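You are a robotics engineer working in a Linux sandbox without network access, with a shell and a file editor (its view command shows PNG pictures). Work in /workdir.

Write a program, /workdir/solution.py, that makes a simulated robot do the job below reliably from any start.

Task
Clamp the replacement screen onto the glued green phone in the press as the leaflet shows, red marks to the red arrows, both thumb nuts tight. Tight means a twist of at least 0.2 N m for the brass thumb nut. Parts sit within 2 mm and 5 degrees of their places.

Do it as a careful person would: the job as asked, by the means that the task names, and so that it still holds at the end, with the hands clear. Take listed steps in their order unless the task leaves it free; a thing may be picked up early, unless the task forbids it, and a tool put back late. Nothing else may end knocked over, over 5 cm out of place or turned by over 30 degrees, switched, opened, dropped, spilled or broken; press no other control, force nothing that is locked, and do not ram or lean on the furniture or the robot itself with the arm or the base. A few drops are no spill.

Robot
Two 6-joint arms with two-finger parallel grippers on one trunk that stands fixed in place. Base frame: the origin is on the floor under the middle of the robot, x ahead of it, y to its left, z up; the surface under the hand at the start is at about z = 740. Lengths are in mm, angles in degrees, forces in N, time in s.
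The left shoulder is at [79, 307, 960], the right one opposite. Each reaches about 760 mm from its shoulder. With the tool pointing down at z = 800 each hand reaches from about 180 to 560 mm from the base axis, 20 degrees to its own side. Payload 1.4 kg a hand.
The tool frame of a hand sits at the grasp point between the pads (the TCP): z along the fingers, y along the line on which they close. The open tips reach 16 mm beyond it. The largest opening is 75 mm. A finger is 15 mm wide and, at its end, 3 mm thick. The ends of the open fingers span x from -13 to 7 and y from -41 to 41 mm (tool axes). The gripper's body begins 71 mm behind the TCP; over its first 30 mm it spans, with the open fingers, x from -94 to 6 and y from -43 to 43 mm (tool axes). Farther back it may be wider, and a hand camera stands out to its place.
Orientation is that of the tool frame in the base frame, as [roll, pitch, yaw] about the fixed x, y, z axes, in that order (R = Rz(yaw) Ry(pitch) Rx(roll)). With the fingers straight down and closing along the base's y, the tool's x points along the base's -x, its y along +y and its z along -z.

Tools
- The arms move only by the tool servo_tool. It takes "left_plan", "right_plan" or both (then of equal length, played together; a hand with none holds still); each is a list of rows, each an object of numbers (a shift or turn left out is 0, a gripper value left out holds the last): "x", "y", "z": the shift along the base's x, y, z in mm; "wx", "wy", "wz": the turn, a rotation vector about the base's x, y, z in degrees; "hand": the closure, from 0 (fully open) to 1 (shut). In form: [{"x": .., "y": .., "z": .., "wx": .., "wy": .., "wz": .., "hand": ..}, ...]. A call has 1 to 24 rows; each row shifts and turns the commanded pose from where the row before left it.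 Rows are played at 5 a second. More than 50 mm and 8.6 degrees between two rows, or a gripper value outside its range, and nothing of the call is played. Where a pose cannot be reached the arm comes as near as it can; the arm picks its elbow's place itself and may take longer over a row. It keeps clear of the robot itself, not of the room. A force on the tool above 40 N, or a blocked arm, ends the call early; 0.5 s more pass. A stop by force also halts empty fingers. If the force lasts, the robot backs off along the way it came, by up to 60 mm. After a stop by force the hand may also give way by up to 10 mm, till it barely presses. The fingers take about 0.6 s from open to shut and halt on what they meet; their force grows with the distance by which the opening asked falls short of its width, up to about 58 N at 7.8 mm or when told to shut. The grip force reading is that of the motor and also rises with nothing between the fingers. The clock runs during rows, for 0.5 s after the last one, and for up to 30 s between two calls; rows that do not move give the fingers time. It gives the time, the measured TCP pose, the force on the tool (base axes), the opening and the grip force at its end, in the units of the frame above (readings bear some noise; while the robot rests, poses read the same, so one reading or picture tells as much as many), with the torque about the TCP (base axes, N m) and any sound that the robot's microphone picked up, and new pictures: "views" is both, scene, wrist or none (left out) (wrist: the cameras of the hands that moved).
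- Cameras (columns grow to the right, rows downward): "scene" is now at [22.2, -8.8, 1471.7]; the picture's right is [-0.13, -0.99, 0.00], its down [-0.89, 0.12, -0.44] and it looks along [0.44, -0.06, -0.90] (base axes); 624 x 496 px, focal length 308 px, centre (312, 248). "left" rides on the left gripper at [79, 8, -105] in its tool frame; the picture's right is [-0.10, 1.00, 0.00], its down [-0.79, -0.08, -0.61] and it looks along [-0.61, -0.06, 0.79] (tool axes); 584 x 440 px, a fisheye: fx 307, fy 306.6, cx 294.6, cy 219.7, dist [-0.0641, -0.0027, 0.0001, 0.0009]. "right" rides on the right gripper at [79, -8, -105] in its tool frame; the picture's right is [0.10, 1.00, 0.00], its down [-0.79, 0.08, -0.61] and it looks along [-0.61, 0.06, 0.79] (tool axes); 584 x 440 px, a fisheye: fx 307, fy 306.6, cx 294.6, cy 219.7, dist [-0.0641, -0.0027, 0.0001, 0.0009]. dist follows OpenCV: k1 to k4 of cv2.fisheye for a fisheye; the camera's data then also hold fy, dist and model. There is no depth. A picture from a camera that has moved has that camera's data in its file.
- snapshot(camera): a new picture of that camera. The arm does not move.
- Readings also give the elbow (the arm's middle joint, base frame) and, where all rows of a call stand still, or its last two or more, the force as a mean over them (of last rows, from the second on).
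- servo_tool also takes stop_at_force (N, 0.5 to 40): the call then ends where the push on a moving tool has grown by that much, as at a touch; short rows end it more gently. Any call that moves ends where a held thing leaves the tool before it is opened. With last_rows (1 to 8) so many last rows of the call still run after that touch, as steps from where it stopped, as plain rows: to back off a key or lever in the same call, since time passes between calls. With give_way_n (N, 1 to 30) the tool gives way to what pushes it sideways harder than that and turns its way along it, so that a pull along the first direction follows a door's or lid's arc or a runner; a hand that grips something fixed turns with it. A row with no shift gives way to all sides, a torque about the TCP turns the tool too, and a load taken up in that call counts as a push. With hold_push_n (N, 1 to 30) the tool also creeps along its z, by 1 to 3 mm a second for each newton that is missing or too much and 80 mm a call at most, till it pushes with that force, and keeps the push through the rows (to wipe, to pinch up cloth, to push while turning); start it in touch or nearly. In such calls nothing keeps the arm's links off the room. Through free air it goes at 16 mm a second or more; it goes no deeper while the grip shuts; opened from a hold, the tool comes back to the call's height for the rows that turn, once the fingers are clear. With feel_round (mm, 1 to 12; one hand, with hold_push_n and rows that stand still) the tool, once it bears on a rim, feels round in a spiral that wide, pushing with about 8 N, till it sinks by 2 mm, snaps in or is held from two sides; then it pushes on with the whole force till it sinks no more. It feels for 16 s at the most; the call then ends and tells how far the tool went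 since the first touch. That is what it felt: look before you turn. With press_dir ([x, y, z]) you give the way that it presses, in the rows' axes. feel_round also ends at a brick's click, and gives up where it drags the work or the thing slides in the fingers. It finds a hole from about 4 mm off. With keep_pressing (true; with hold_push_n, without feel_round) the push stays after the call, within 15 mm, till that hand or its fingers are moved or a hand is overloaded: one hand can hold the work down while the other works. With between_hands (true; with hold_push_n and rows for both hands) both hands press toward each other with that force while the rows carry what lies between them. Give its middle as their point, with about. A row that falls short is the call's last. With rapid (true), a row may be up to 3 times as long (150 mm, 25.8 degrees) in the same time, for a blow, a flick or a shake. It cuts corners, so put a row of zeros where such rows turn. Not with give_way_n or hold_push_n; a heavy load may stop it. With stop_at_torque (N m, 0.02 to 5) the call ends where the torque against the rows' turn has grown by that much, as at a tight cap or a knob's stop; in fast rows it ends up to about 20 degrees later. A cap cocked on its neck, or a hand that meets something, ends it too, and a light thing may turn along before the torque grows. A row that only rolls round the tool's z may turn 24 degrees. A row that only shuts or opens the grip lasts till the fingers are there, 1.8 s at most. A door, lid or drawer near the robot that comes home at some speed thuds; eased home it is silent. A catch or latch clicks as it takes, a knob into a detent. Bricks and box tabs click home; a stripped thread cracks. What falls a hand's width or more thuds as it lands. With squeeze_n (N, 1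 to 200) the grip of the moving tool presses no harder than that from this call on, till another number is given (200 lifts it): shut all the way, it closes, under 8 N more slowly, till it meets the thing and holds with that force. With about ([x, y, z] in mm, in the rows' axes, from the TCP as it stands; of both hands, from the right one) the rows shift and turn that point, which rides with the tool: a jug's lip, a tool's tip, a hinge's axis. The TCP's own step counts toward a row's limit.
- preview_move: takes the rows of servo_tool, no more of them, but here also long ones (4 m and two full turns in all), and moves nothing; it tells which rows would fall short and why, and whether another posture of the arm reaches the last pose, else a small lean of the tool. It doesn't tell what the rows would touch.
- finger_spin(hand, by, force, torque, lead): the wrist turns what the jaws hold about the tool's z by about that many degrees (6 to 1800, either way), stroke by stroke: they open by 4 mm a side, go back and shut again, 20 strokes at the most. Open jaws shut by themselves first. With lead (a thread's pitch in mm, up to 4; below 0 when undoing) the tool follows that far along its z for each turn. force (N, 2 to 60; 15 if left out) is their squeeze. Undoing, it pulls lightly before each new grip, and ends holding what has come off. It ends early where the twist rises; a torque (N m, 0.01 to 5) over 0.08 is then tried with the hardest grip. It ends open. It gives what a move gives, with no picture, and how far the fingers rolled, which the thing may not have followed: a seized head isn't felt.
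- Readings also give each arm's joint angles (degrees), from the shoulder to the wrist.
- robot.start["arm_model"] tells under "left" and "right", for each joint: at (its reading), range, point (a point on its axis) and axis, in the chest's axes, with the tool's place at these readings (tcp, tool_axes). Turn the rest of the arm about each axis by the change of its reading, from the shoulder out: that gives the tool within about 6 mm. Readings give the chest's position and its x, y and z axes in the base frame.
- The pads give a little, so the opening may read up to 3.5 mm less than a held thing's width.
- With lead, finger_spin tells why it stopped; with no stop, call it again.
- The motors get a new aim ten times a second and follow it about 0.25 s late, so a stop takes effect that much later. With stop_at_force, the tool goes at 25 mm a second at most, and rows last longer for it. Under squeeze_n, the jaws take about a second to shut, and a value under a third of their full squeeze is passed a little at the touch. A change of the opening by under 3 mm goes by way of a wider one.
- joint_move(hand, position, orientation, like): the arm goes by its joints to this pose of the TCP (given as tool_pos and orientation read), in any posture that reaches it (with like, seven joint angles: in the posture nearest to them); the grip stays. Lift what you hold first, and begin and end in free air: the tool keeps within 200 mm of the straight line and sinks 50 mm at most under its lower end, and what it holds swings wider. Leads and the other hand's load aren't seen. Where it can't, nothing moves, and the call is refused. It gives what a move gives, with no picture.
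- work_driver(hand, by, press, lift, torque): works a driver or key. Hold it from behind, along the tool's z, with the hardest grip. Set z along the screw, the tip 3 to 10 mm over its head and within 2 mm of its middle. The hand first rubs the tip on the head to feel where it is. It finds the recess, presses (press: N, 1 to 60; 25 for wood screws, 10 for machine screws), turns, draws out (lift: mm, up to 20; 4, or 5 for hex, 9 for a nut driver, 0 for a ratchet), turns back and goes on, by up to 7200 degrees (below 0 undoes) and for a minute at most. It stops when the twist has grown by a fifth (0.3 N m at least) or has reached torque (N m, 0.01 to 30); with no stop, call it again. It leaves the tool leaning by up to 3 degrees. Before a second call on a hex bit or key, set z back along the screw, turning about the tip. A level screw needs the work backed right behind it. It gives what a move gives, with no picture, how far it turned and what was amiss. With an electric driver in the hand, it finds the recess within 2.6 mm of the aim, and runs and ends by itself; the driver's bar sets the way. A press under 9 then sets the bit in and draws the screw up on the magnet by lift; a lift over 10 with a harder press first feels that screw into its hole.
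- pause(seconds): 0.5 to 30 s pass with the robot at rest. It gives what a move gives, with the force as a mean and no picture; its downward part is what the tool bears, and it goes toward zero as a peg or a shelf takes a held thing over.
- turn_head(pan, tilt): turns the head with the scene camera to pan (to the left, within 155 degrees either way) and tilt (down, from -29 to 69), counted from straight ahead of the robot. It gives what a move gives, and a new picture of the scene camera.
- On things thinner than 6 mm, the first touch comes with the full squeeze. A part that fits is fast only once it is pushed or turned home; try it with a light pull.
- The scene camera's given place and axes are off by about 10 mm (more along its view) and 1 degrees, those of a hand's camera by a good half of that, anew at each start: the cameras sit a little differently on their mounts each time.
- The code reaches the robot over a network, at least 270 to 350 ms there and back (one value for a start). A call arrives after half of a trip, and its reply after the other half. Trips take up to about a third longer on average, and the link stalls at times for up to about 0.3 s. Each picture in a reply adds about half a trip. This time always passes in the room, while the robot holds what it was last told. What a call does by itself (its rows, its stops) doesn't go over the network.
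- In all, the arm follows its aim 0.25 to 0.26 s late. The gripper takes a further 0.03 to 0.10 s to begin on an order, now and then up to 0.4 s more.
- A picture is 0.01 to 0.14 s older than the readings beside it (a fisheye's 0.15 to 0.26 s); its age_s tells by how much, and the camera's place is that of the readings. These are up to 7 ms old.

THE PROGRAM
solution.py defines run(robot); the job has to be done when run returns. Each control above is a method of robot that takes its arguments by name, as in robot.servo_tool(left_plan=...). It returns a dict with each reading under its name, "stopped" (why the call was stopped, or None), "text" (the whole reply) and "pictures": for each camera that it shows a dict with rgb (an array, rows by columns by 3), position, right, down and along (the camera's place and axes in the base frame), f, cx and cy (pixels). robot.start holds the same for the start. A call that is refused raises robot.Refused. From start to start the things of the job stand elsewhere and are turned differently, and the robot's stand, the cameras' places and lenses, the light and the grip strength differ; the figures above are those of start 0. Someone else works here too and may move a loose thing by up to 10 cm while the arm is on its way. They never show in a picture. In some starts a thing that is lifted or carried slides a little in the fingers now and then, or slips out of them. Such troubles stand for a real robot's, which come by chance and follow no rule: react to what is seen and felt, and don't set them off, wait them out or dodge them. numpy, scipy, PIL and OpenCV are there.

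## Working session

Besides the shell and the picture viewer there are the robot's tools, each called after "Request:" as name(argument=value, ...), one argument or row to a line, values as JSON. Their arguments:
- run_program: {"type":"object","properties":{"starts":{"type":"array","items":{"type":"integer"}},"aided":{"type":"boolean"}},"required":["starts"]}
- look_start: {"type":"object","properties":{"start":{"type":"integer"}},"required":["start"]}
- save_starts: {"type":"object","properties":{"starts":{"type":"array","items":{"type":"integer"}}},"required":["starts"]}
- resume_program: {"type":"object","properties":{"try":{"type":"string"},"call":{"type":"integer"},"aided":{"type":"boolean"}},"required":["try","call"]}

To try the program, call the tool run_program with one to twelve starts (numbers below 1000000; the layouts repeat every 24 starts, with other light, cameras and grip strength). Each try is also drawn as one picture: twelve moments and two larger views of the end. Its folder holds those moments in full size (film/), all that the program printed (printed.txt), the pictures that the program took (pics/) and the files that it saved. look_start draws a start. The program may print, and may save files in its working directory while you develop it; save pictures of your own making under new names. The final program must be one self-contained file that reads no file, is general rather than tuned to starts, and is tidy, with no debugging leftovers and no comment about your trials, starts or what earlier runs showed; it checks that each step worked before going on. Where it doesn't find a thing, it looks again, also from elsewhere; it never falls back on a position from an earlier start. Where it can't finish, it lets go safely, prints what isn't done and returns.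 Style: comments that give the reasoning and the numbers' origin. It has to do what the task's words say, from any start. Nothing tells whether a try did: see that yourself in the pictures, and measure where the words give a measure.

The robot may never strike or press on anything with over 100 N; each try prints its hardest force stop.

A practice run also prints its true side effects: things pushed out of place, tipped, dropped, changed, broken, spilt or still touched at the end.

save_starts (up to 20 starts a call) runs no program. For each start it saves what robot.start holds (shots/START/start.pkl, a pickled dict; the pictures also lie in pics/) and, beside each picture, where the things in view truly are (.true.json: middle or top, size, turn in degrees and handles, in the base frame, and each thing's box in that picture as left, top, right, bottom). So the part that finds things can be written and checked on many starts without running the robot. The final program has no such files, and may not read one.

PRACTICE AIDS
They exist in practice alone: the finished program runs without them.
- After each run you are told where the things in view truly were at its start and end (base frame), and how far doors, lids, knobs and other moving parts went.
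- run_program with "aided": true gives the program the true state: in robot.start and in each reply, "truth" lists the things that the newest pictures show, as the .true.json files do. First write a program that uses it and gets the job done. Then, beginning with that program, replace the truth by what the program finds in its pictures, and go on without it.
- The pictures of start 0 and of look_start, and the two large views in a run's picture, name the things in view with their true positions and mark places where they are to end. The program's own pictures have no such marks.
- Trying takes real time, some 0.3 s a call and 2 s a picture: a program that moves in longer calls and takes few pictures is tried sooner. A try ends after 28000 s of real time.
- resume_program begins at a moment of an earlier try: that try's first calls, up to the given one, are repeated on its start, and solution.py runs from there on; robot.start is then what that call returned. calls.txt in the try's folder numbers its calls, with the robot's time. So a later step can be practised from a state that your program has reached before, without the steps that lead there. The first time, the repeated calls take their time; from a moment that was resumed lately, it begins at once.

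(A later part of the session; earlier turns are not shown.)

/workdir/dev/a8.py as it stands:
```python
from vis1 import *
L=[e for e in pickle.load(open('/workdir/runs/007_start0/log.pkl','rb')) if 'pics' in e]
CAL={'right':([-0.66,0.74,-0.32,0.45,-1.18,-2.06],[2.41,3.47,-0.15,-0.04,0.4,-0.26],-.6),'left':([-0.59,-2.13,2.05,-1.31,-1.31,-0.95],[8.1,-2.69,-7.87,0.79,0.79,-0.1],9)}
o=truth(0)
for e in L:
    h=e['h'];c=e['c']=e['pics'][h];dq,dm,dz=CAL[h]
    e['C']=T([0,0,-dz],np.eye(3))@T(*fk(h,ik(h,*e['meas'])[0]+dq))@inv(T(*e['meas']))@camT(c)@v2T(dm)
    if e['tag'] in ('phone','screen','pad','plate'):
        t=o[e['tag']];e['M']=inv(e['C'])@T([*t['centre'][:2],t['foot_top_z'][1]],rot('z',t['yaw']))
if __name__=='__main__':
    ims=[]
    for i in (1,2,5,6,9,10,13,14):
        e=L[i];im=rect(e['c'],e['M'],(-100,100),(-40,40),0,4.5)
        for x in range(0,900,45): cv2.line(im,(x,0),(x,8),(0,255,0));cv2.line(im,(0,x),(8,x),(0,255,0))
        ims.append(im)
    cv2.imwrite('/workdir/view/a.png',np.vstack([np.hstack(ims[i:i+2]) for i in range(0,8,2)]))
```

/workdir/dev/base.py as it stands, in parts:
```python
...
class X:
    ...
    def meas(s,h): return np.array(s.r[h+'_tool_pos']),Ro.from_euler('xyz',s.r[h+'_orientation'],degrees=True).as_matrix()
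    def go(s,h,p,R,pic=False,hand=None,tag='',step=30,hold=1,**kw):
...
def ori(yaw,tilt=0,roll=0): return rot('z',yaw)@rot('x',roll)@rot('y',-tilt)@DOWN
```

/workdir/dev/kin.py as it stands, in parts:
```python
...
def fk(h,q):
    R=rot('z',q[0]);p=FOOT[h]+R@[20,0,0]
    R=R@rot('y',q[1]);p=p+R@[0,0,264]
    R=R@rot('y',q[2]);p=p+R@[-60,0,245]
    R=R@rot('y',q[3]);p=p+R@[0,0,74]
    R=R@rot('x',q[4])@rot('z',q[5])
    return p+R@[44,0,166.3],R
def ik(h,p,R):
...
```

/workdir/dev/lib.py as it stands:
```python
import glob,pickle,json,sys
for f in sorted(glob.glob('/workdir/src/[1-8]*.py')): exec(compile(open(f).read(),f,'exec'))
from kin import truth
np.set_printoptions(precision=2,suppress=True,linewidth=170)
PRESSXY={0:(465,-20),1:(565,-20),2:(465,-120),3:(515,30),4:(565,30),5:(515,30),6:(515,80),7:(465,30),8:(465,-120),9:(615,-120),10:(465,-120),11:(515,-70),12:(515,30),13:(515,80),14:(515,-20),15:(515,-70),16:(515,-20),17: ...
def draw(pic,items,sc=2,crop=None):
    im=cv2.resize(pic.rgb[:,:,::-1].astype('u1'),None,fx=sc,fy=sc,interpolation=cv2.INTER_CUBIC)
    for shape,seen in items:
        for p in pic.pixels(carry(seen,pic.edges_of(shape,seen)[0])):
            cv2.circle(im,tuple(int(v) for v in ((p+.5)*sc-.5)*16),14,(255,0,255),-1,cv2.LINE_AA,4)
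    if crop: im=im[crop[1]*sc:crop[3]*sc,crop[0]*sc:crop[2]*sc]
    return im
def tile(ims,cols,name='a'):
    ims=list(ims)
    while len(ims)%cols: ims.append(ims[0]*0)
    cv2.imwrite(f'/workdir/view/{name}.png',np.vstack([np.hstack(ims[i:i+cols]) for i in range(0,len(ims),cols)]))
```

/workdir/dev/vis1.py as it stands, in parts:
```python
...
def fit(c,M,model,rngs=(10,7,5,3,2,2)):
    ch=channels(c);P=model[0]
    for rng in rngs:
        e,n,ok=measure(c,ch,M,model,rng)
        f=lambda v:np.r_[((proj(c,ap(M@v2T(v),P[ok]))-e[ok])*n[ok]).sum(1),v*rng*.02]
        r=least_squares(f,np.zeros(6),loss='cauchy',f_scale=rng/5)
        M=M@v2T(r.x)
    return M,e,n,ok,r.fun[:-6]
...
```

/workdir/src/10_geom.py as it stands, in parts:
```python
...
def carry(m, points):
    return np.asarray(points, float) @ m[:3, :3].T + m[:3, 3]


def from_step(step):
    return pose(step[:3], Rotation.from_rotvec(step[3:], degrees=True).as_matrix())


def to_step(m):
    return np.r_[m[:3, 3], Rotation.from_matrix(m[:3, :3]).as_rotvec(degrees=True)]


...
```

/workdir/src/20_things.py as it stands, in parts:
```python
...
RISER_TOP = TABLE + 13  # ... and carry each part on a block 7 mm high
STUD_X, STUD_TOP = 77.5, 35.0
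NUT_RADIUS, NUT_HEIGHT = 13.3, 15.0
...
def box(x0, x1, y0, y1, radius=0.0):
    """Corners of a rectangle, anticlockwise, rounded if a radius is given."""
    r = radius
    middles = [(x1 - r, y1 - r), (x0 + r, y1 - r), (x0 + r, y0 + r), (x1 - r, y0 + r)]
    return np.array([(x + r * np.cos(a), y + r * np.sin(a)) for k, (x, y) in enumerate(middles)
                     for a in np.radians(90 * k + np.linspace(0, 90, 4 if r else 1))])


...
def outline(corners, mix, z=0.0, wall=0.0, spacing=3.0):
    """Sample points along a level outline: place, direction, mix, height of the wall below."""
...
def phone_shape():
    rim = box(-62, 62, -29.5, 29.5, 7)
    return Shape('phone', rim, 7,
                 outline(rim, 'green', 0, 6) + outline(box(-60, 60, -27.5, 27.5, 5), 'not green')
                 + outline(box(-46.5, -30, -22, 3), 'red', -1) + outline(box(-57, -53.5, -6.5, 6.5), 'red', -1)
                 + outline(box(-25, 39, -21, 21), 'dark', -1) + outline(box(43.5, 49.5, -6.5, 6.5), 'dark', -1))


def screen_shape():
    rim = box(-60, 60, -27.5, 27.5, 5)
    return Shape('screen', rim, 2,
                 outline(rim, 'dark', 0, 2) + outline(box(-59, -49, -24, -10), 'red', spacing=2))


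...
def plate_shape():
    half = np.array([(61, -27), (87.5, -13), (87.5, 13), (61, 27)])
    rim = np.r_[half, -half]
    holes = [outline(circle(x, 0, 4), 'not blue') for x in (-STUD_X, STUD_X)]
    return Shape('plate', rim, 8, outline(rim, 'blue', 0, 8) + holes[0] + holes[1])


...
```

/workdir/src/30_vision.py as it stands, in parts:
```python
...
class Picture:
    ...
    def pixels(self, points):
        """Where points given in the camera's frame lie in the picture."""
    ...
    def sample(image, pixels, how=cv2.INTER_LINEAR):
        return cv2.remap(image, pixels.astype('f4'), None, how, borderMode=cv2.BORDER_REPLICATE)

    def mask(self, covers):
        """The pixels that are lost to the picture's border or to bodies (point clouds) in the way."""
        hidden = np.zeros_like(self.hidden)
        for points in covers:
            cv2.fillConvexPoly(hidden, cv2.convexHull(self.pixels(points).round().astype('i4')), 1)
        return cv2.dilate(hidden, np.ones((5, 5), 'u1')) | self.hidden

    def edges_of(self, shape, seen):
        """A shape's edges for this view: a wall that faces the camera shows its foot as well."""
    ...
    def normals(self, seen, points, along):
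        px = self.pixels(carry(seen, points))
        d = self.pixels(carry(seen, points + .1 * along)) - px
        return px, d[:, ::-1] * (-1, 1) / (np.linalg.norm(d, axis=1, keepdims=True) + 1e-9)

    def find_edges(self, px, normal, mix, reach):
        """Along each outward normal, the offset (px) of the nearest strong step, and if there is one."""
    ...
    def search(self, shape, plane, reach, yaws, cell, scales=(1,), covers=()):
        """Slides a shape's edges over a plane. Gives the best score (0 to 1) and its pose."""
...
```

```bash
cd /workdir/dev; cat > ba.py <<'E'
from lib import *
from scipy.optimize import least_squares
def refine(shape,views,groups,anchor):
    """groups: list of (name, index array); each gets 4 side offsets and a z offset"""
    N=len(shape.points);B=np.zeros((N,3,5*len(groups)));out=np.cross(shape.along,(0,0,1))
    for g,(n,ix) in enumerate(groups):
        B[ix,0,5*g]=out[ix,0]<-.01;B[ix,0,5*g+1]=out[ix,0]>.01;B[ix,1,5*g+2]=out[ix,1]<-.01;B[ix,1,5*g+3]=out[ix,1]>.01;B[ix,2,5*g+4]=1
    P0=shape.points.copy();g=np.zeros(B.shape[2]);w=np.full(len(g),.5);w[anchor]=100
    for it in range(5):
        shape.points=P0+B@g;H=np.diag(w**2);b=-w**2*g;sh=[]
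        for v in views:
            pic=v['pic'];f=pic.fit(shape,v['M'],v.get('M0',v['M']),v.get('S',np.diag(np.square([10,10,10,1,1,3]))),v.get('covers',()),(3,2));M=v['M']=f.seen;sh.append(f.share)
            pts,al,mix,wt=pic.edges_of(shape,M);pts,al,mix,wt=pts[:N],al[:N],mix[:N],wt[:N]
            px,n=pic.normals(M,pts,al);off,ok=pic.find_edges(px,n,mix,3 if it<3 else 2)
            ok&=pic.sample(pic.mask(v.get('covers',())),px[None],cv2.INTER_NEAREST)[0]==0
            J=np.array([((pic.pixels(carry(M@from_step(s),pts))-px)*n).sum(1) for s in np.eye(6)*.01]).T/.01
            G=np.einsum('ni,nik->nk',J[:,:3],B);W=ok*wt/(1+(off/(1.5 if it<3 else .6))**2)
            A=np.linalg.inv(J.T@(J*W[:,None])+np.linalg.inv(v.get('S',np.eye(6)*100)));C=G.T@(J*W[:,None])
            H+=G.T@(G*W[:,None])-C@A@C.T;b+=G.T@(W*off)-C@A@(J.T@(W*off)-np.linalg.inv(v.get('S',np.eye(6)*100))@to_step(inv(v.get('M0',M))@M))
        g+=np.linalg.solve(H,b)
    for i,(n,ix) in enumerate(groups):print(shape.name,n,g[5*i:5*i+5])
    print(np.mean(sh))
def groups_of(shape):
    key=[0]
    for i in range(1,len(shape.points)):
        key.append(key[-1]+(shape.mix[i]!=shape.mix[i-1] or np.linalg.norm(shape.points[i]-shape.points[i-1])>7.5))
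    key=np.array(key);return [(list(MIXES)[shape.mix[key==k][0]]+str(shape.points[key==k].mean(0).round()),np.where(key==k)[0]) for k in range(key.max()+1)]
E
cat > a10.py <<'E'
import a8
from ba import *
S=dict(phone=PHONE,screen=SCREEN,pad=PAD,plate=PLATE);ims=[]
for n,sh in S.items():
    V=[]
    for e in a8.L[:16]:
        if e['tag']!=n:continue
        pic=Picture(e['c']);sc,M=pic.search(sh,e['M'],(8,8),(0,),1,(.97,.985,1))
        V.append(dict(pic=pic,M=pic.fit(sh,M,M,np.diag(np.square([10,10,3,.5,.5,3]))).seen))
    refine(sh,V,groups_of(sh),[0,1,2,3,4] if n!='plate' else [2,3,4])
    ims.append(draw(V[1]['pic'],[(sh,V[1]['M'])],3,(205,0,385,290)))
tile(ims,4)
E
python3 a10.py
```

```text
phone green[ 0. -0.  0.] [-0. -0. -0.  0.  0.]
phone not green[0. 0. 0.] [-0.07  0.33 -0.1   0.38 -0.74]
phone red[-38. -10.  -1.] [ 0.18  0.77 -0.83 -0.13 -1.14]
phone red[-55.   0.  -1.] [ 0.24  0.41 -0.54  0.51 -1.06]
phone dark[ 7.  0. -1.] [ 0.49  2.74 -0.86  0.71 -1.21]
phone dark[46.  0. -1.] [ 2.53  3.11 -0.62  0.39 -1.3 ]
0.9552454571104999
screen dark[0. 0. 0.] [ 0. -0. -0.  0. -0.]
screen red[-54. -17.   0.] [ 0.93 -0.38  0.69 -0.61  0.23]
0.8305055787705058
pad yellow[0. 0. 0.] [-0.  0.  0. -0.  0.]
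0.9606050827081741
plate blue[0. 0. 0.] [-0.71  0.66 -0.    0.    0.  ]
plate not blue[-78.  -0.   0.] [-1.   -0.87  0.16 -0.01 -0.2 ]
plate not blue[78. -0.  0.] [ 0.91  1.01 -0.    0.01  0.16]
0.9757347869938506
```

View /workdir/view/a.png

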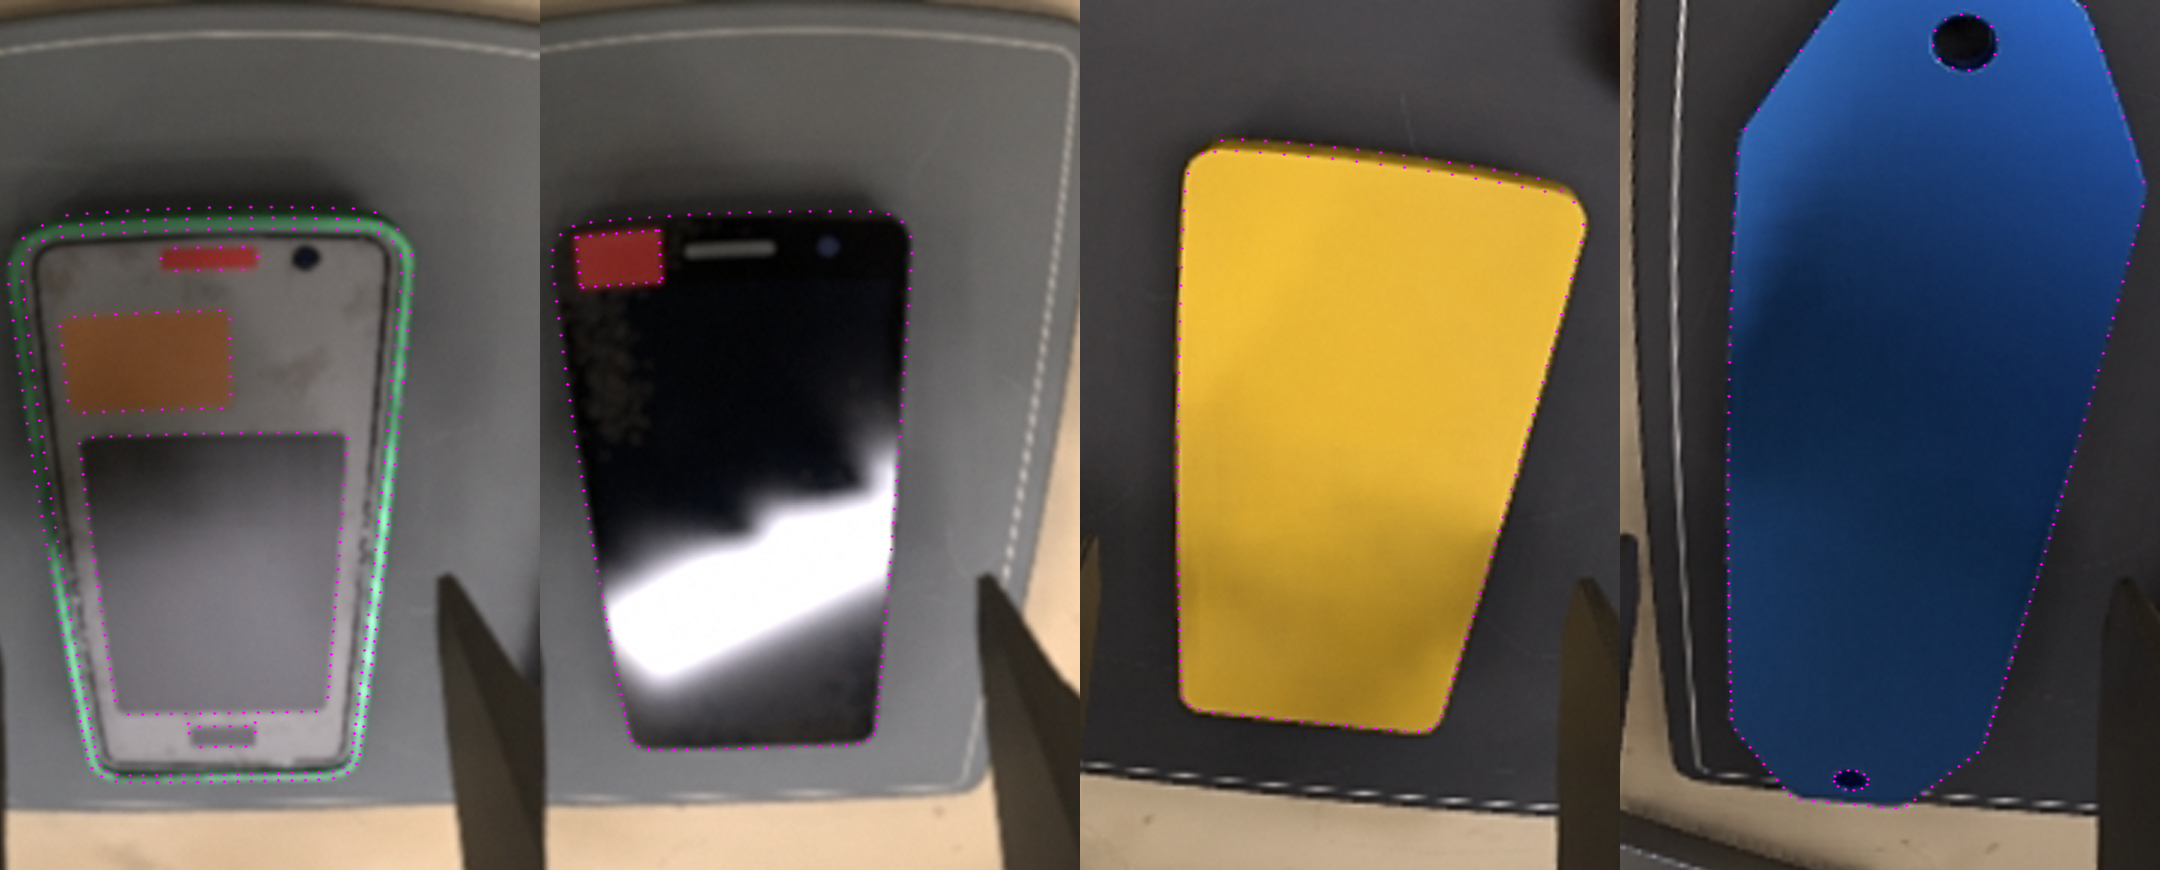

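```bash
cd /workdir; python3 - <<'E'
import re
p='src/20_things.py';s=open(p).read()
a=s.index("                 outline(rim, 'green'");b=s.index("def screen_shape")
s=s[:a]+"""                 outline(rim, 'green', 0, 6) + outline(box(-60.2, 60.2, -27.7, 27.7, 5), 'not green', -.7)
                 + outline(box(-46.3, -29.2, -22.8, 2.9), 'red', -2.2) + outline(box(-56.8, -53.1, -7, 7), 'red', -2.2)
                 + outline(box(-24.5, 41.7, -21.8, 21.8), 'dark', -2.2) + outline(box(46, 52.6, -7, 7), 'dark', -2.2))


"""+s[b:]
s=s.replace("box(-59, -49, -24, -10)","box(-58.1, -49.4, -23.3, -10.6)").replace("77.5, 35.0","78.0, 35.0").replace("(61, -27), (87.5, -13), (87.5, 13), (61, 27)","(61.3, -26.9), (87.7, -13), (87.7, 13), (61.3, 26.9)")
open(p,'w').write(s)
E
cat > dev/e4.py <<'E'
def run(robot):
    x=X(robot);h='right';rng=np.random.default_rng(1)
    p0=np.array([480,0,830.]);R=ori(90,15)
    x.go('left',[250,480,950],ori(0))
    x.go(h,p0+[0,0,20],R)
    def play(Q):
        P=[x.cmd[h]]+[fk(h,q) for q in Q]
        rows=[dict(zip(('x','y','z','wx','wy','wz'),map(float,np.r_[b[0]-a[0],Ro.from_matrix(b[1]@a[1].T).as_rotvec(degrees=True)]))) for a,b in zip(P,P[1:])]
        x.r=robot.servo_tool(right_plan=rows);x.cmd[h]=P[-1]
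    def rep(tag,p):
        m=x.meas(h);print(tag,m[0]-p,Ro.from_matrix(m[1]@R.T).as_rotvec(degrees=True),ik(h,*x.cmd[h])[0]-ik(h,*m)[0])
    for mode in ('runup','dither'):
      for i in range(7):
        p=p0+rng.uniform(-1.5,1.5,3);q=lambda z:ik(h,p+[0,0,z],R)[0]
        if mode=='runup': play([q(15),q(30)+[1.5,0,0,2,3,3],q(30)+[1.5,0,0,2,3,3],q(22)+[1,0,0,1,2,2],q(15)+[.5,0,0,.5,1,1],q(8),q(4),q(0),q(0)])
        else:
            A=np.array([.6,1.8,1.3,1.2,1.2,1.2])
            play([q(0)+A*a*(-1)**k for k,a in enumerate(np.linspace(1.6,.2,12))]+[q(0)])
        rep(mode,p)
        if i==6:
            for k in range(2): x.r=robot.pause(seconds=1.5);rep('  wait',p)
        if i>=5 and mode=='runup':
            for z in (1.5,3,4.5,6,7.5,9): play([q(-z)]);rep('  on',p-[0,0,z])
E
cat dev/kin.py dev/base.py dev/e4.py > solution.py
```

```text
(no output)
```

Request:
run_program(
  starts=[0,3],
  aided=true,
)

```text
start 0: the program crashed; ended at 42 s after 24 calls; force stops 0; side effects: none; picture: runs/008_start0/film.png
truly, at the start (base frame, mm): glued green phone middle [439.0, 298.0, 757.0], turned -120.0 degrees; replacement screen middle [522.0, 250.0, 754.0], turned -120.0 degrees; yellow rubber pad middle [415.0, -297.0, 756.0], turned -68.0 degrees; blue pressure plate middle [496.0, -263.0, 757.0], turned -68.0 degrees; brass thumb nut middle [411.0, -393.0, 753.0], turned 101.0 degrees; brass thumb nut middle [365.0, -57.0, 747.0], turned -20.0 degrees; black press board middle [418.0, -295.0, 747.0], turned -68.0 degrees; screen press base middle [465.0, -20.0, 765.0], turned -90.0 degrees; grey screen board middle [479.0, 275.0, 746.0], turned -120.0 degrees
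truly, at the end (base frame, mm): glued green phone middle [439.0, 298.0, 757.0], turned -120.0 degrees; replacement screen middle [522.0, 250.0, 754.0], turned -120.0 degrees; yellow rubber pad middle [415.0, -297.0, 756.0], turned -68.0 degrees; blue pressure plate middle [496.0, -263.0, 757.0], turned -68.0 degrees; brass thumb nut middle [411.0, -393.0, 753.0], turned 101.0 degrees; brass thumb nut middle [365.0, -57.0, 747.0], turned -20.0 degrees; screen press base middle [465.0, -20.0, 765.0], turned -90.0 degrees; press leaflet middle [773.0, -45.0, 873.0], turned -82.0 degrees; grey screen board middle [479.0, 275.0, 746.0], turned -120.0 degrees; black press board middle [418.0, -295.0, 747.0], turned -68.0 degrees
0.1  -0.63 -0.24]
runup [-2.35 -0.64 -1.97] [-0.7   0.39 -0.3 ] [-0.21 -0.33  0.21 -0.51 -0.41 -0.46]
runup [-0.78 -0.33  1.05] [-0.7  0.  -0.5] [-0.21 -0.32  0.87 -0.83 -0.67 -0.63]
runup [0.62 0.54 4.19] [-0.4  -0.1  -0.23] [-0.14 -0.55  2.01 -1.55 -0.43 -0.31]
runup [-1.89 -0.17 -1.21] [-0.8  0.  -0.3] [-0.32 -0.12 -0.02 -0.21 -0.73 -0.53]
runup [0.24 0.4  4.29] [-0.7  -0.19 -0.25] [-0.25 -0.54  2.02 -1.65 -0.75 -0.4 ]
  on [-0.76 -0.4   2.79] [-0.8  0.  -0.3] [-0.23 -0.39  1.39 -1.38 -0.72 -0.44]
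  on [-0.56 -0.2   3.69] [-0.8  0.  -0.3] [-0.23 -0.48  1.78 -1.67 -0.72 -0.44]
  on [-0.26  0.8   4.89] [-0.7  -0.19 -0.25] [-0.32 -0.4   1.89 -1.65 -0.76 -0.47]
  on [0.34 0.2  3.39] [-0.4  -0.1  -0.13] [-0.12 -0.33  1.41 -1.2  -0.42 -0.19]
  on [-0.56 -0.    2.79] [-0.5  0.  -0.1] [-0.17 -0.22  1.07 -1.1  -0.44 -0.21]
  on [0.44 0.1  4.19] [-0.4  -0.1  -0.13] [-0.11 -0.3   1.54 -1.36 -0.41 -0.18]
runup [-2.51 -1.69 -2.75] [-1.    0.39 -0.2 ] [-0.21 -0.36  0.1  -0.57 -0.64 -0.32]
  wait [-2.51 -1.79 -2.75] [-1.    0.49 -0.17] [-0.18 -0.48  0.33 -0.77 -0.57 -0.28]
  wait [-2.51 -1.89 -2.75] [-1.    0.49 -0.17] [-0.17 -0.46  0.29 -0.75 -0.57 -0.27]
  on [-1.81 -1.29 -1.35] [-0.9   0.29 -0.22] [-0.19 -0.42  0.53 -0.8  -0.62 -0.33]
  on [-1.21 -0.79  0.05] [-0.8   0.1  -0.17] [-0.21 -0.33  0.67 -0.82 -0.64 -0.29]
  on [-0.91 -0.99  0.55] [-0.8   0.1  -0.17] [-0.17 -0.38  0.87 -0.98 -0.64 -0.26]
  on [-0.61 -0.59  1.05] [-0.7  0.  -0.2] [-0.18 -0.31  0.85 -0.89 -0.62 -0.29]
  on [-0.81 -0.89  1.05] [-0.7   0.1  -0.17] [-0.14 -0.31  0.86 -0.98 -0.55 -0.24]
  on [-0.31 -0.39  2.35] [-0.6  -0.1  -0.23] [-0.17 -0.17  0.88 -0.91 -0.6  -0.31]
Traceback (most recent call last):
  File "solution.py", line 93, in run
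    play([q(0)+A*a*(-1)**k for k,a in enumerate(np.linspace(1.6,.2,12))]+[q(0)])
    ~~~~^^^^^^^^^^^^^^^^^^^^^^^^^^^^^^^^^^^^^^^^^^^^^^^^^^^^^^^^^^^^^^^^^^^^^^^^
  File "solution.py", line 84, in play
    x.r=robot.servo_tool(right_plan=rows);x.cmd[h]=P[-1]
        ~~~~~~~~~~~~~~~~^^^^^^^^^^^^^^^^^
Refused: row 2 steps farther than a row can; nothing moved

start 3: the program crashed; ended at 44 s after 25 calls; force stops 0; side effects: none; picture: runs/008_start3/film.png
truly, at the start (base frame, mm): glued green phone middle [517.0, 293.0, 757.0], turned -72.0 degrees; replacement screen middle [608.0, 323.0, 754.0], turned -72.0 degrees; yellow rubber pad middle [504.0, -297.0, 756.0], turned -78.0 degrees; blue pressure plate middle [590.0, -279.0, 757.0], turned -78.0 degrees; brass thumb nut middle [327.0, 9.0, 747.0], turned 137.0 degrees; brass thumb nut middle [655.0, -24.0, 747.0], turned -43.0 degrees; black press board middle [508.0, -296.0, 747.0], turned -78.0 degrees; grey screen board middle [561.0, 307.0, 746.0], turned -72.0 degrees
truly, at the end (base frame, mm): glued green phone middle [517.0, 293.0, 757.0], turned -72.0 degrees; replacement screen middle [608.0, 323.0, 754.0], turned -72.0 degrees; yellow rubber pad middle [504.0, -297.0, 756.0], turned -78.0 degrees; blue pressure plate middle [590.0, -279.0, 757.0], turned -78.0 degrees; brass thumb nut middle [327.0, 9.0, 747.0], turned 137.0 degrees; brass thumb nut middle [655.0, -24.0, 747.0], turned -43.0 degrees; screen press base middle [515.0, 30.0, 765.0], turned -90.0 degrees; black press board middle [508.0, -296.0, 747.0], turned -78.0 degrees; grey screen board middle [561.0, 307.0, 746.0], turned -72.0 degrees; press leaflet middle [813.0, 105.0, 873.0], turned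 -91.0 degrees
1 -0.36]
runup [-0.15  1.16  6.63] [-0.3  -0.58 -0.05] [-0.31  0.42  0.68 -0.75 -0.63 -0.27]
runup [0.42 0.67 4.15] [-0.4  -0.48 -0.33] [-0.24  0.08  0.77 -0.6  -0.69 -0.47]
runup [-1.68 -0.36 -0.41] [-0.7   0.2  -0.25] [-0.23 -0.32  0.54 -0.7  -0.52 -0.41]
runup [-0.69  0.13  4.29] [-0.4  -0.29 -0.18] [-0.22  0.31  0.38 -0.62 -0.55 -0.32]
runup [-0.06 -0.3   3.59] [-0.4  -0.1  -0.13] [-0.1  -0.11  1.03 -1.04 -0.41 -0.17]
  on [ 0.04 -0.2   4.39] [-0.4  -0.19 -0.05] [-0.13 -0.01  1.01 -1.06 -0.46 -0.11]
  on [ 0.34 -0.2   5.19] [-0.4  -0.19 -0.05] [-0.11 -0.09  1.36 -1.32 -0.46 -0.09]
  on [0.74 0.1  6.39] [-0.3  -0.29 -0.08] [-0.1  -0.02  1.49 -1.38 -0.43 -0.11]
  on [0.44 0.3  6.09] [-0.3  -0.29 -0.08] [-0.14  0.05  1.29 -1.24 -0.44 -0.15]
  on [-0.06 -0.1   5.89] [-0.3  -0.29 -0.08] [-0.13  0.32  0.72 -0.95 -0.44 -0.15]
  on [0.54 0.5  7.29] [-0.2  -0.39 -0.1 ] [-0.14  0.26  1.14 -1.17 -0.42 -0.18]
runup [-1.41 -1.09  1.85] [-0.5  -0.1  -0.23] [-0.15  0.43 -0.39 -0.19 -0.51 -0.3 ]
  wait [-1.41 -1.19  1.85] [-0.5  -0.1  -0.23] [-0.14  0.45 -0.44 -0.17 -0.51 -0.3 ]
  wait [-1.41 -1.29  1.75] [-0.5  -0.1  -0.23] [-0.13  0.47 -0.5  -0.13 -0.51 -0.29]
  on [-1.41 -1.19  3.05] [-0.5  -0.1  -0.23] [-0.14  0.47 -0.21 -0.42 -0.51 -0.3 ]
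  on [-1.11 -0.99  4.55] [-0.5  -0.19 -0.25] [-0.16  0.5   0.08 -0.65 -0.58 -0.33]
  on [-0.91 -0.89  5.95] [-0.4  -0.19 -0.25] [-0.13  0.54  0.31 -0.87 -0.49 -0.31]
  on [0.39 0.31 6.95] [-0.2  -0.58 -0.25] [-0.17  0.61  0.39 -0.57 -0.56 -0.35]
  on [0.99 0.31 8.55] [-0.1  -0.68 -0.28] [-0.12  0.69  0.59 -0.72 -0.53 -0.33]
  on [1.19 0.31 9.15] [-0.1  -0.68 -0.28] [-0.11  0.65  0.81 -0.9  -0.53 -0.32]
Traceback (most recent call last):
  File "solution.py", line 93, in run
    play([q(0)+A*a*(-1)**k for k,a in enumerate(np.linspace(1.6,.2,12))]+[q(0)])
    ~~~~^^^^^^^^^^^^^^^^^^^^^^^^^^^^^^^^^^^^^^^^^^^^^^^^^^^^^^^^^^^^^^^^^^^^^^^^
  File "solution.py", line 84, in play
    x.r=robot.servo_tool(right_plan=rows);x.cmd[h]=P[-1]
        ~~~~~~~~~~~~~~~~^^^^^^^^^^^^^^^^^
Refused: row 2 steps farther than a row can; nothing moved
```

```bash
cd /workdir && ls -la . dev src runs && cat src/10_geom.py src/20_things.py
```

```text
.:
total 44
drwxr-xr-x  9 agent agent 4096 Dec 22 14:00 .
drwxr-xr-x 22 root  root  4096 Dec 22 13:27 ..
drwxr-xr-x  2 agent agent 4096 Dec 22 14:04 dev
drwxr-xr-x  2 agent agent 4096 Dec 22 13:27 pics
drwxr-xr-x  9 agent agent 4096 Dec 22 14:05 runs
drwxr-xr-x 26 agent agent 4096 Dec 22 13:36 shots
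-rw-r--r--  1 agent agent 4904 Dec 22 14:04 solution.py
drwxr-xr-x  2 agent agent 4096 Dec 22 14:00 src
drwxr-xr-x  3 agent agent 4096 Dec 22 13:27 start0
drwxr-xr-x  2 agent agent 4096 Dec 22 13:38 view

dev:
total 35960
drwxr-xr-x 2 agent agent     4096 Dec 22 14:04 .
drwxr-xr-x 9 agent agent     4096 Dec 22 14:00 ..
-rw-r--r-- 1 agent agent      313 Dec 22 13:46 a1.py
-rw-r--r-- 1 agent agent      501 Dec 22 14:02 a10.py
-rw-r--r-- 1 agent agent      390 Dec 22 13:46 a2.py
-rw-r--r-- 1 agent agent      728 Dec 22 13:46 a3.py
-rw-r--r-- 1 agent agent     1615 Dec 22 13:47 a4.py
-rw-r--r-- 1 agent agent      911 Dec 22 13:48 a5.py
-rw-r--r-- 1 agent agent     1298 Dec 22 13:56 a6.py
-rw-r--r-- 1 agent agent     3111 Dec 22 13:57 a7.py
-rw-r--r-- 1 agent agent      966 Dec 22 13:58 a8.py
-rw-r--r-- 1 agent agent     1260 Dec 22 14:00 a9.py
-rw-r--r-- 1 agent agent     2014 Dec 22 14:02 ba.py
-rw-r--r-- 1 agent agent     1771 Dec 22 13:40 base.py
-rw-r--r-- 1 agent agent      858 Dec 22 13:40 e1.py
-rw-r--r-- 1 agent agent     1782 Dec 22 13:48 e2.py
-rw-r--r-- 1 agent agent     1807 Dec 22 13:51 e3.py
-rw-r--r-- 1 agent agent     1248 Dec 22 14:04 e4.py
-rw-r--r-- 1 agent agent     1593 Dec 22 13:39 k1.py
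-rw-r--r-- 1 agent agent     1037 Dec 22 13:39 k2.py
-rw-r--r-- 1 agent agent      978 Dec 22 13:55 k3.py
-rw-r--r-- 1 agent agent     1885 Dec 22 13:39 kin.py
-rw-r--r-- 1 agent agent     1129 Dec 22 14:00 lib.py
-rw-r--r-- 1 agent agent      792 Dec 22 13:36 mont.py
-rw-r--r-- 1 agent agent 36709695 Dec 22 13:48 press0.pkl
-rw-r--r-- 1 agent agent      838 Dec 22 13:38 show.py
-rw-r--r-- 1 agent agent     1054 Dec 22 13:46 vis0.py
-rw-r--r-- 1 agent agent     3585 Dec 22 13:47 vis1.py

runs:
total 36
drwxr-xr-x 9 agent agent 4096 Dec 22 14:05 .
drwxr-xr-x 9 agent agent 4096 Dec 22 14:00 ..
drwxr-xr-x 3 agent agent 4096 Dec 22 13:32 002_start1
drwxr-xr-x 4 agent agent 4096 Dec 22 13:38 004_start0
drwxr-xr-x 4 agent agent 4096 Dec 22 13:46 005_start0
drwxr-xr-x 4 agent agent 4096 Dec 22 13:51 006_start0
drwxr-xr-x 4 agent agent 4096 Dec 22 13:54 007_start0
drwxr-xr-x 4 agent agent 4096 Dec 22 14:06 008_start0
drwxr-xr-x 4 agent agent 4096 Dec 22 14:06 008_start3

src:
total 32
drwxr-xr-x 2 agent agent 4096 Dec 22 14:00 .
drwxr-xr-x 9 agent agent 4096 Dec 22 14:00 ..
-rw-r--r-- 1 agent agent 1745 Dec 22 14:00 10_geom.py
-rw-r--r-- 1 agent agent 5312 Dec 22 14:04 20_things.py
-rw-r--r-- 1 agent agent 8538 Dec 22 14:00 30_vision.py
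import cv2
import numpy as np
from scipy.spatial.transform import Rotation


class Trouble(Exception):
    """A step did not work out; the text says what was seen or felt."""


# ---------------------------------------------------------------- poses
# A pose is a 4x4 matrix. A "step" is six numbers: a shift (mm) and a rotation vector (degrees).

def pose(place=(0, 0, 0), axes=np.eye(3)):
    m = np.eye(4)
    m[:3, :3], m[:3, 3] = axes, place
    return m


def shift(x=0.0, y=0.0, z=0.0):
    return pose((x, y, z))


def turn(axis, degrees):
    c, s = np.cos(np.radians(degrees)), np.sin(np.radians(degrees))
    i, j = {'x': (1, 2), 'y': (2, 0), 'z': (0, 1)}[axis]
    m = np.eye(4)
    m[i, i], m[i, j], m[j, i], m[j, j] = c, -s, s, c
    return m


def inv(m):
    return pose(-m[:3, :3].T @ m[:3, 3], m[:3, :3].T)


def carry(m, points):
    return np.asarray(points, float) @ m[:3, :3].T + m[:3, 3]


def from_step(step):
    return pose(step[:3], Rotation.from_rotvec(step[3:], degrees=True).as_matrix())


def to_step(m):
    return np.r_[m[:3, 3], Rotation.from_matrix(m[:3, :3]).as_rotvec(degrees=True)]


def step_map(m):
    """The matrix that rewrites a small step given in frame m as one in m's parent frame."""
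    out = np.kron(np.eye(2), m[:3, :3])
    out[:3, 3:] = np.radians(np.cross(m[:3, 3], m[:3, :3].T).T)
    return out


def yaw_of(m):
    return np.degrees(np.arctan2(m[1, 0], m[0, 0]))


def tilt_of(m):
    return np.degrees(np.arccos(np.clip(m[2, 2], -1, 1)))


def flat(x, y, z, yaw=0.0):
    return shift(x, y, z) @ turn('z', yaw)


def wrap(degrees):
    return (degrees + 180) % 360 - 180


def apart(a, b):
    """Level distance between two poses."""
    return float(np.hypot(*(a[:2, 3] - b[:2, 3])))


# ---------------------------------------------------------------- the things
# Sizes were measured in close pictures. Each thing's frame has its origin in the middle of its
# top face and x along its length; the red marks and the red arrows are at the -x end.

TABLE = 740.0           # height of the table, as the robot's description gives it
BOARD_TOP = TABLE + 6   # both boards are 6 mm thick ...
RISER_TOP = TABLE + 13  # ... and carry each part on a block 7 mm high
STUD_X, STUD_TOP = 78.0, 35.0
NUT_RADIUS, NUT_HEIGHT = 13.3, 15.0

# An outline is looked for in the mix of red, green and blue in which its inside is the brighter.
MIXES = {'light': (.33, .33, .33), 'dark': (-.4, -.4, -.2), 'red': (1, -.5, -.5),
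         'green': (-.5, 1, -.5), 'not green': (.5, -1, .5), 'yellow': (.5, .5, -1),
         'blue': (-1, 0, 1), 'not blue': (0, -.5, -.5)}


def box(x0, x1, y0, y1, radius=0.0):
    """Corners of a rectangle, anticlockwise, rounded if a radius is given."""
    r = radius
    middles = [(x1 - r, y1 - r), (x0 + r, y1 - r), (x0 + r, y0 + r), (x1 - r, y0 + r)]
    return np.array([(x + r * np.cos(a), y + r * np.sin(a)) for k, (x, y) in enumerate(middles)
                     for a in np.radians(90 * k + np.linspace(0, 90, 4 if r else 1))])


def circle(x, y, radius, corners=12):
    a = np.linspace(0, 2 * np.pi, corners, endpoint=False)
    return (x, y) + radius / np.cos(np.pi / corners) * np.c_[np.cos(a), np.sin(a)]


def outline(corners, mix, z=0.0, wall=0.0, spacing=3.0):
    """Sample points along a level outline: place, direction, mix, height of the wall below."""
    corners = np.array(corners, float)
    if cv2.contourArea(corners.astype('f4'), True) < 0:
        corners = corners[::-1]
    samples = []
    for a, b in zip(corners, np.roll(corners, -1, 0)):
        length = np.linalg.norm(b - a)
        count = max(1, int(length / spacing))
        for t in (np.arange(count) + .5) / count:
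            samples.append([*(a + t * (b - a)), z, *(b - a) / length, 0, list(MIXES).index(mix), wall])
    return samples


class Shape:
    """What the cameras can see of a thing: its rim, its thickness and its edges."""

    def __init__(self, name, rim, height, samples):
        self.name, self.rim, self.height = name, np.array(rim, float), height
        self.length, self.width = np.ptp(self.rim, axis=0)
        samples = np.array(samples, float)
        self.points, self.along = samples[:, :3], samples[:, 3:6]
        self.mix, self.wall = samples[:, 6].astype(int), samples[:, 7]

    def hull(self):
        top = np.array(outline(self.rim, 'light', spacing=6))[:, :3]
        return np.r_[top, top - (0, 0, self.height)]


def press_shape():
    rim = box(-95, 95, -46, 46, 6)
    edges = outline(rim, 'dark', -.7, 14, 6)
    corner = np.array([(34, 37.5), (68, 37.5), (68, 12.5), (63, 12.5), (63, 30.5), (34, 30.5)])
    for side in (-1, 1):
        edges += outline(corner * (1, side), 'light', 4) + outline(corner * (-1, side), 'light', 4)
        edges += outline([(-91, 28.2 * side), (-91, 39.8 * side), (-78.4, 34 * side)], 'red', .1)
    return Shape('press', rim, 15, edges)


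def phone_shape():
    rim = box(-62, 62, -29.5, 29.5, 7)
    return Shape('phone', rim, 7,
                 outline(rim, 'green', 0, 6) + outline(box(-60.2, 60.2, -27.7, 27.7, 5), 'not green', -.7)
                 + outline(box(-46.3, -29.2, -22.8, 2.9), 'red', -2.2) + outline(box(-56.8, -53.1, -7, 7), 'red', -2.2)
                 + outline(box(-24.5, 41.7, -21.8, 21.8), 'dark', -2.2) + outline(box(46, 52.6, -7, 7), 'dark', -2.2))


def screen_shape():
    rim = box(-60, 60, -27.5, 27.5, 5)
    return Shape('screen', rim, 2,
                 outline(rim, 'dark', 0, 2) + outline(box(-58.1, -49.4, -23.3, -10.6), 'red', spacing=2))


def pad_shape():
    rim = box(-59, 59, -27, 27, 5)
    return Shape('pad', rim, 6, outline(rim, 'yellow', 0, 6))


def plate_shape():
    half = np.array([(61.3, -26.9), (87.7, -13), (87.7, 13), (61.3, 26.9)])
    rim = np.r_[half, -half]
    holes = [outline(circle(x, 0, 4), 'not blue') for x in (-STUD_X, STUD_X)]
    return Shape('plate', rim, 8, outline(rim, 'blue', 0, 8) + holes[0] + holes[1])


def board_shape(name, length, width):
    rim = box(-length / 2, length / 2, -width / 2, width / 2, 8)
    return Shape(name, rim, 6, outline(rim, 'dark', -.5, 5, 6))


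def finger_shape(opening):
    """The silhouette of both fingers in the tool frame: up the outside, over the tip, down the back."""
    line = np.array([(4.8, 24.9, -67), (7.2, 23.1, -50.1), (7, 7.5, -12.3), (6.9, 2.65, 15.8), (6, 0, 15.3),
                     (-4.4, 0, 15.4), (-16.7, -.1, 1), (-54.8, 2.5, -41)]) + (0, opening / 2, 0)
    samples = []
    for side in (1, -1):
        for a, b, count in zip(line * (1, side, 1), line[1:] * (1, side, 1), (5, 14, 14, 3, 4, 10, 14)):
            for t in np.linspace(0, 1, count + 4)[2:-2]:
                samples.append([*(a + t * (b - a)), *side * (b - a) / np.linalg.norm(b - a),
                                list(MIXES).index('dark'), 0])
    return Shape('fingers', line[:, :2], 0, samples)


PRESS, PHONE, SCREEN, PAD, PLATE = press_shape(), phone_shape(), screen_shape(), pad_shape(), plate_shape()
GREY_BOARD, BLACK_BOARD = board_shape('grey board', 190, 220), board_shape('black board', 220, 260)
```

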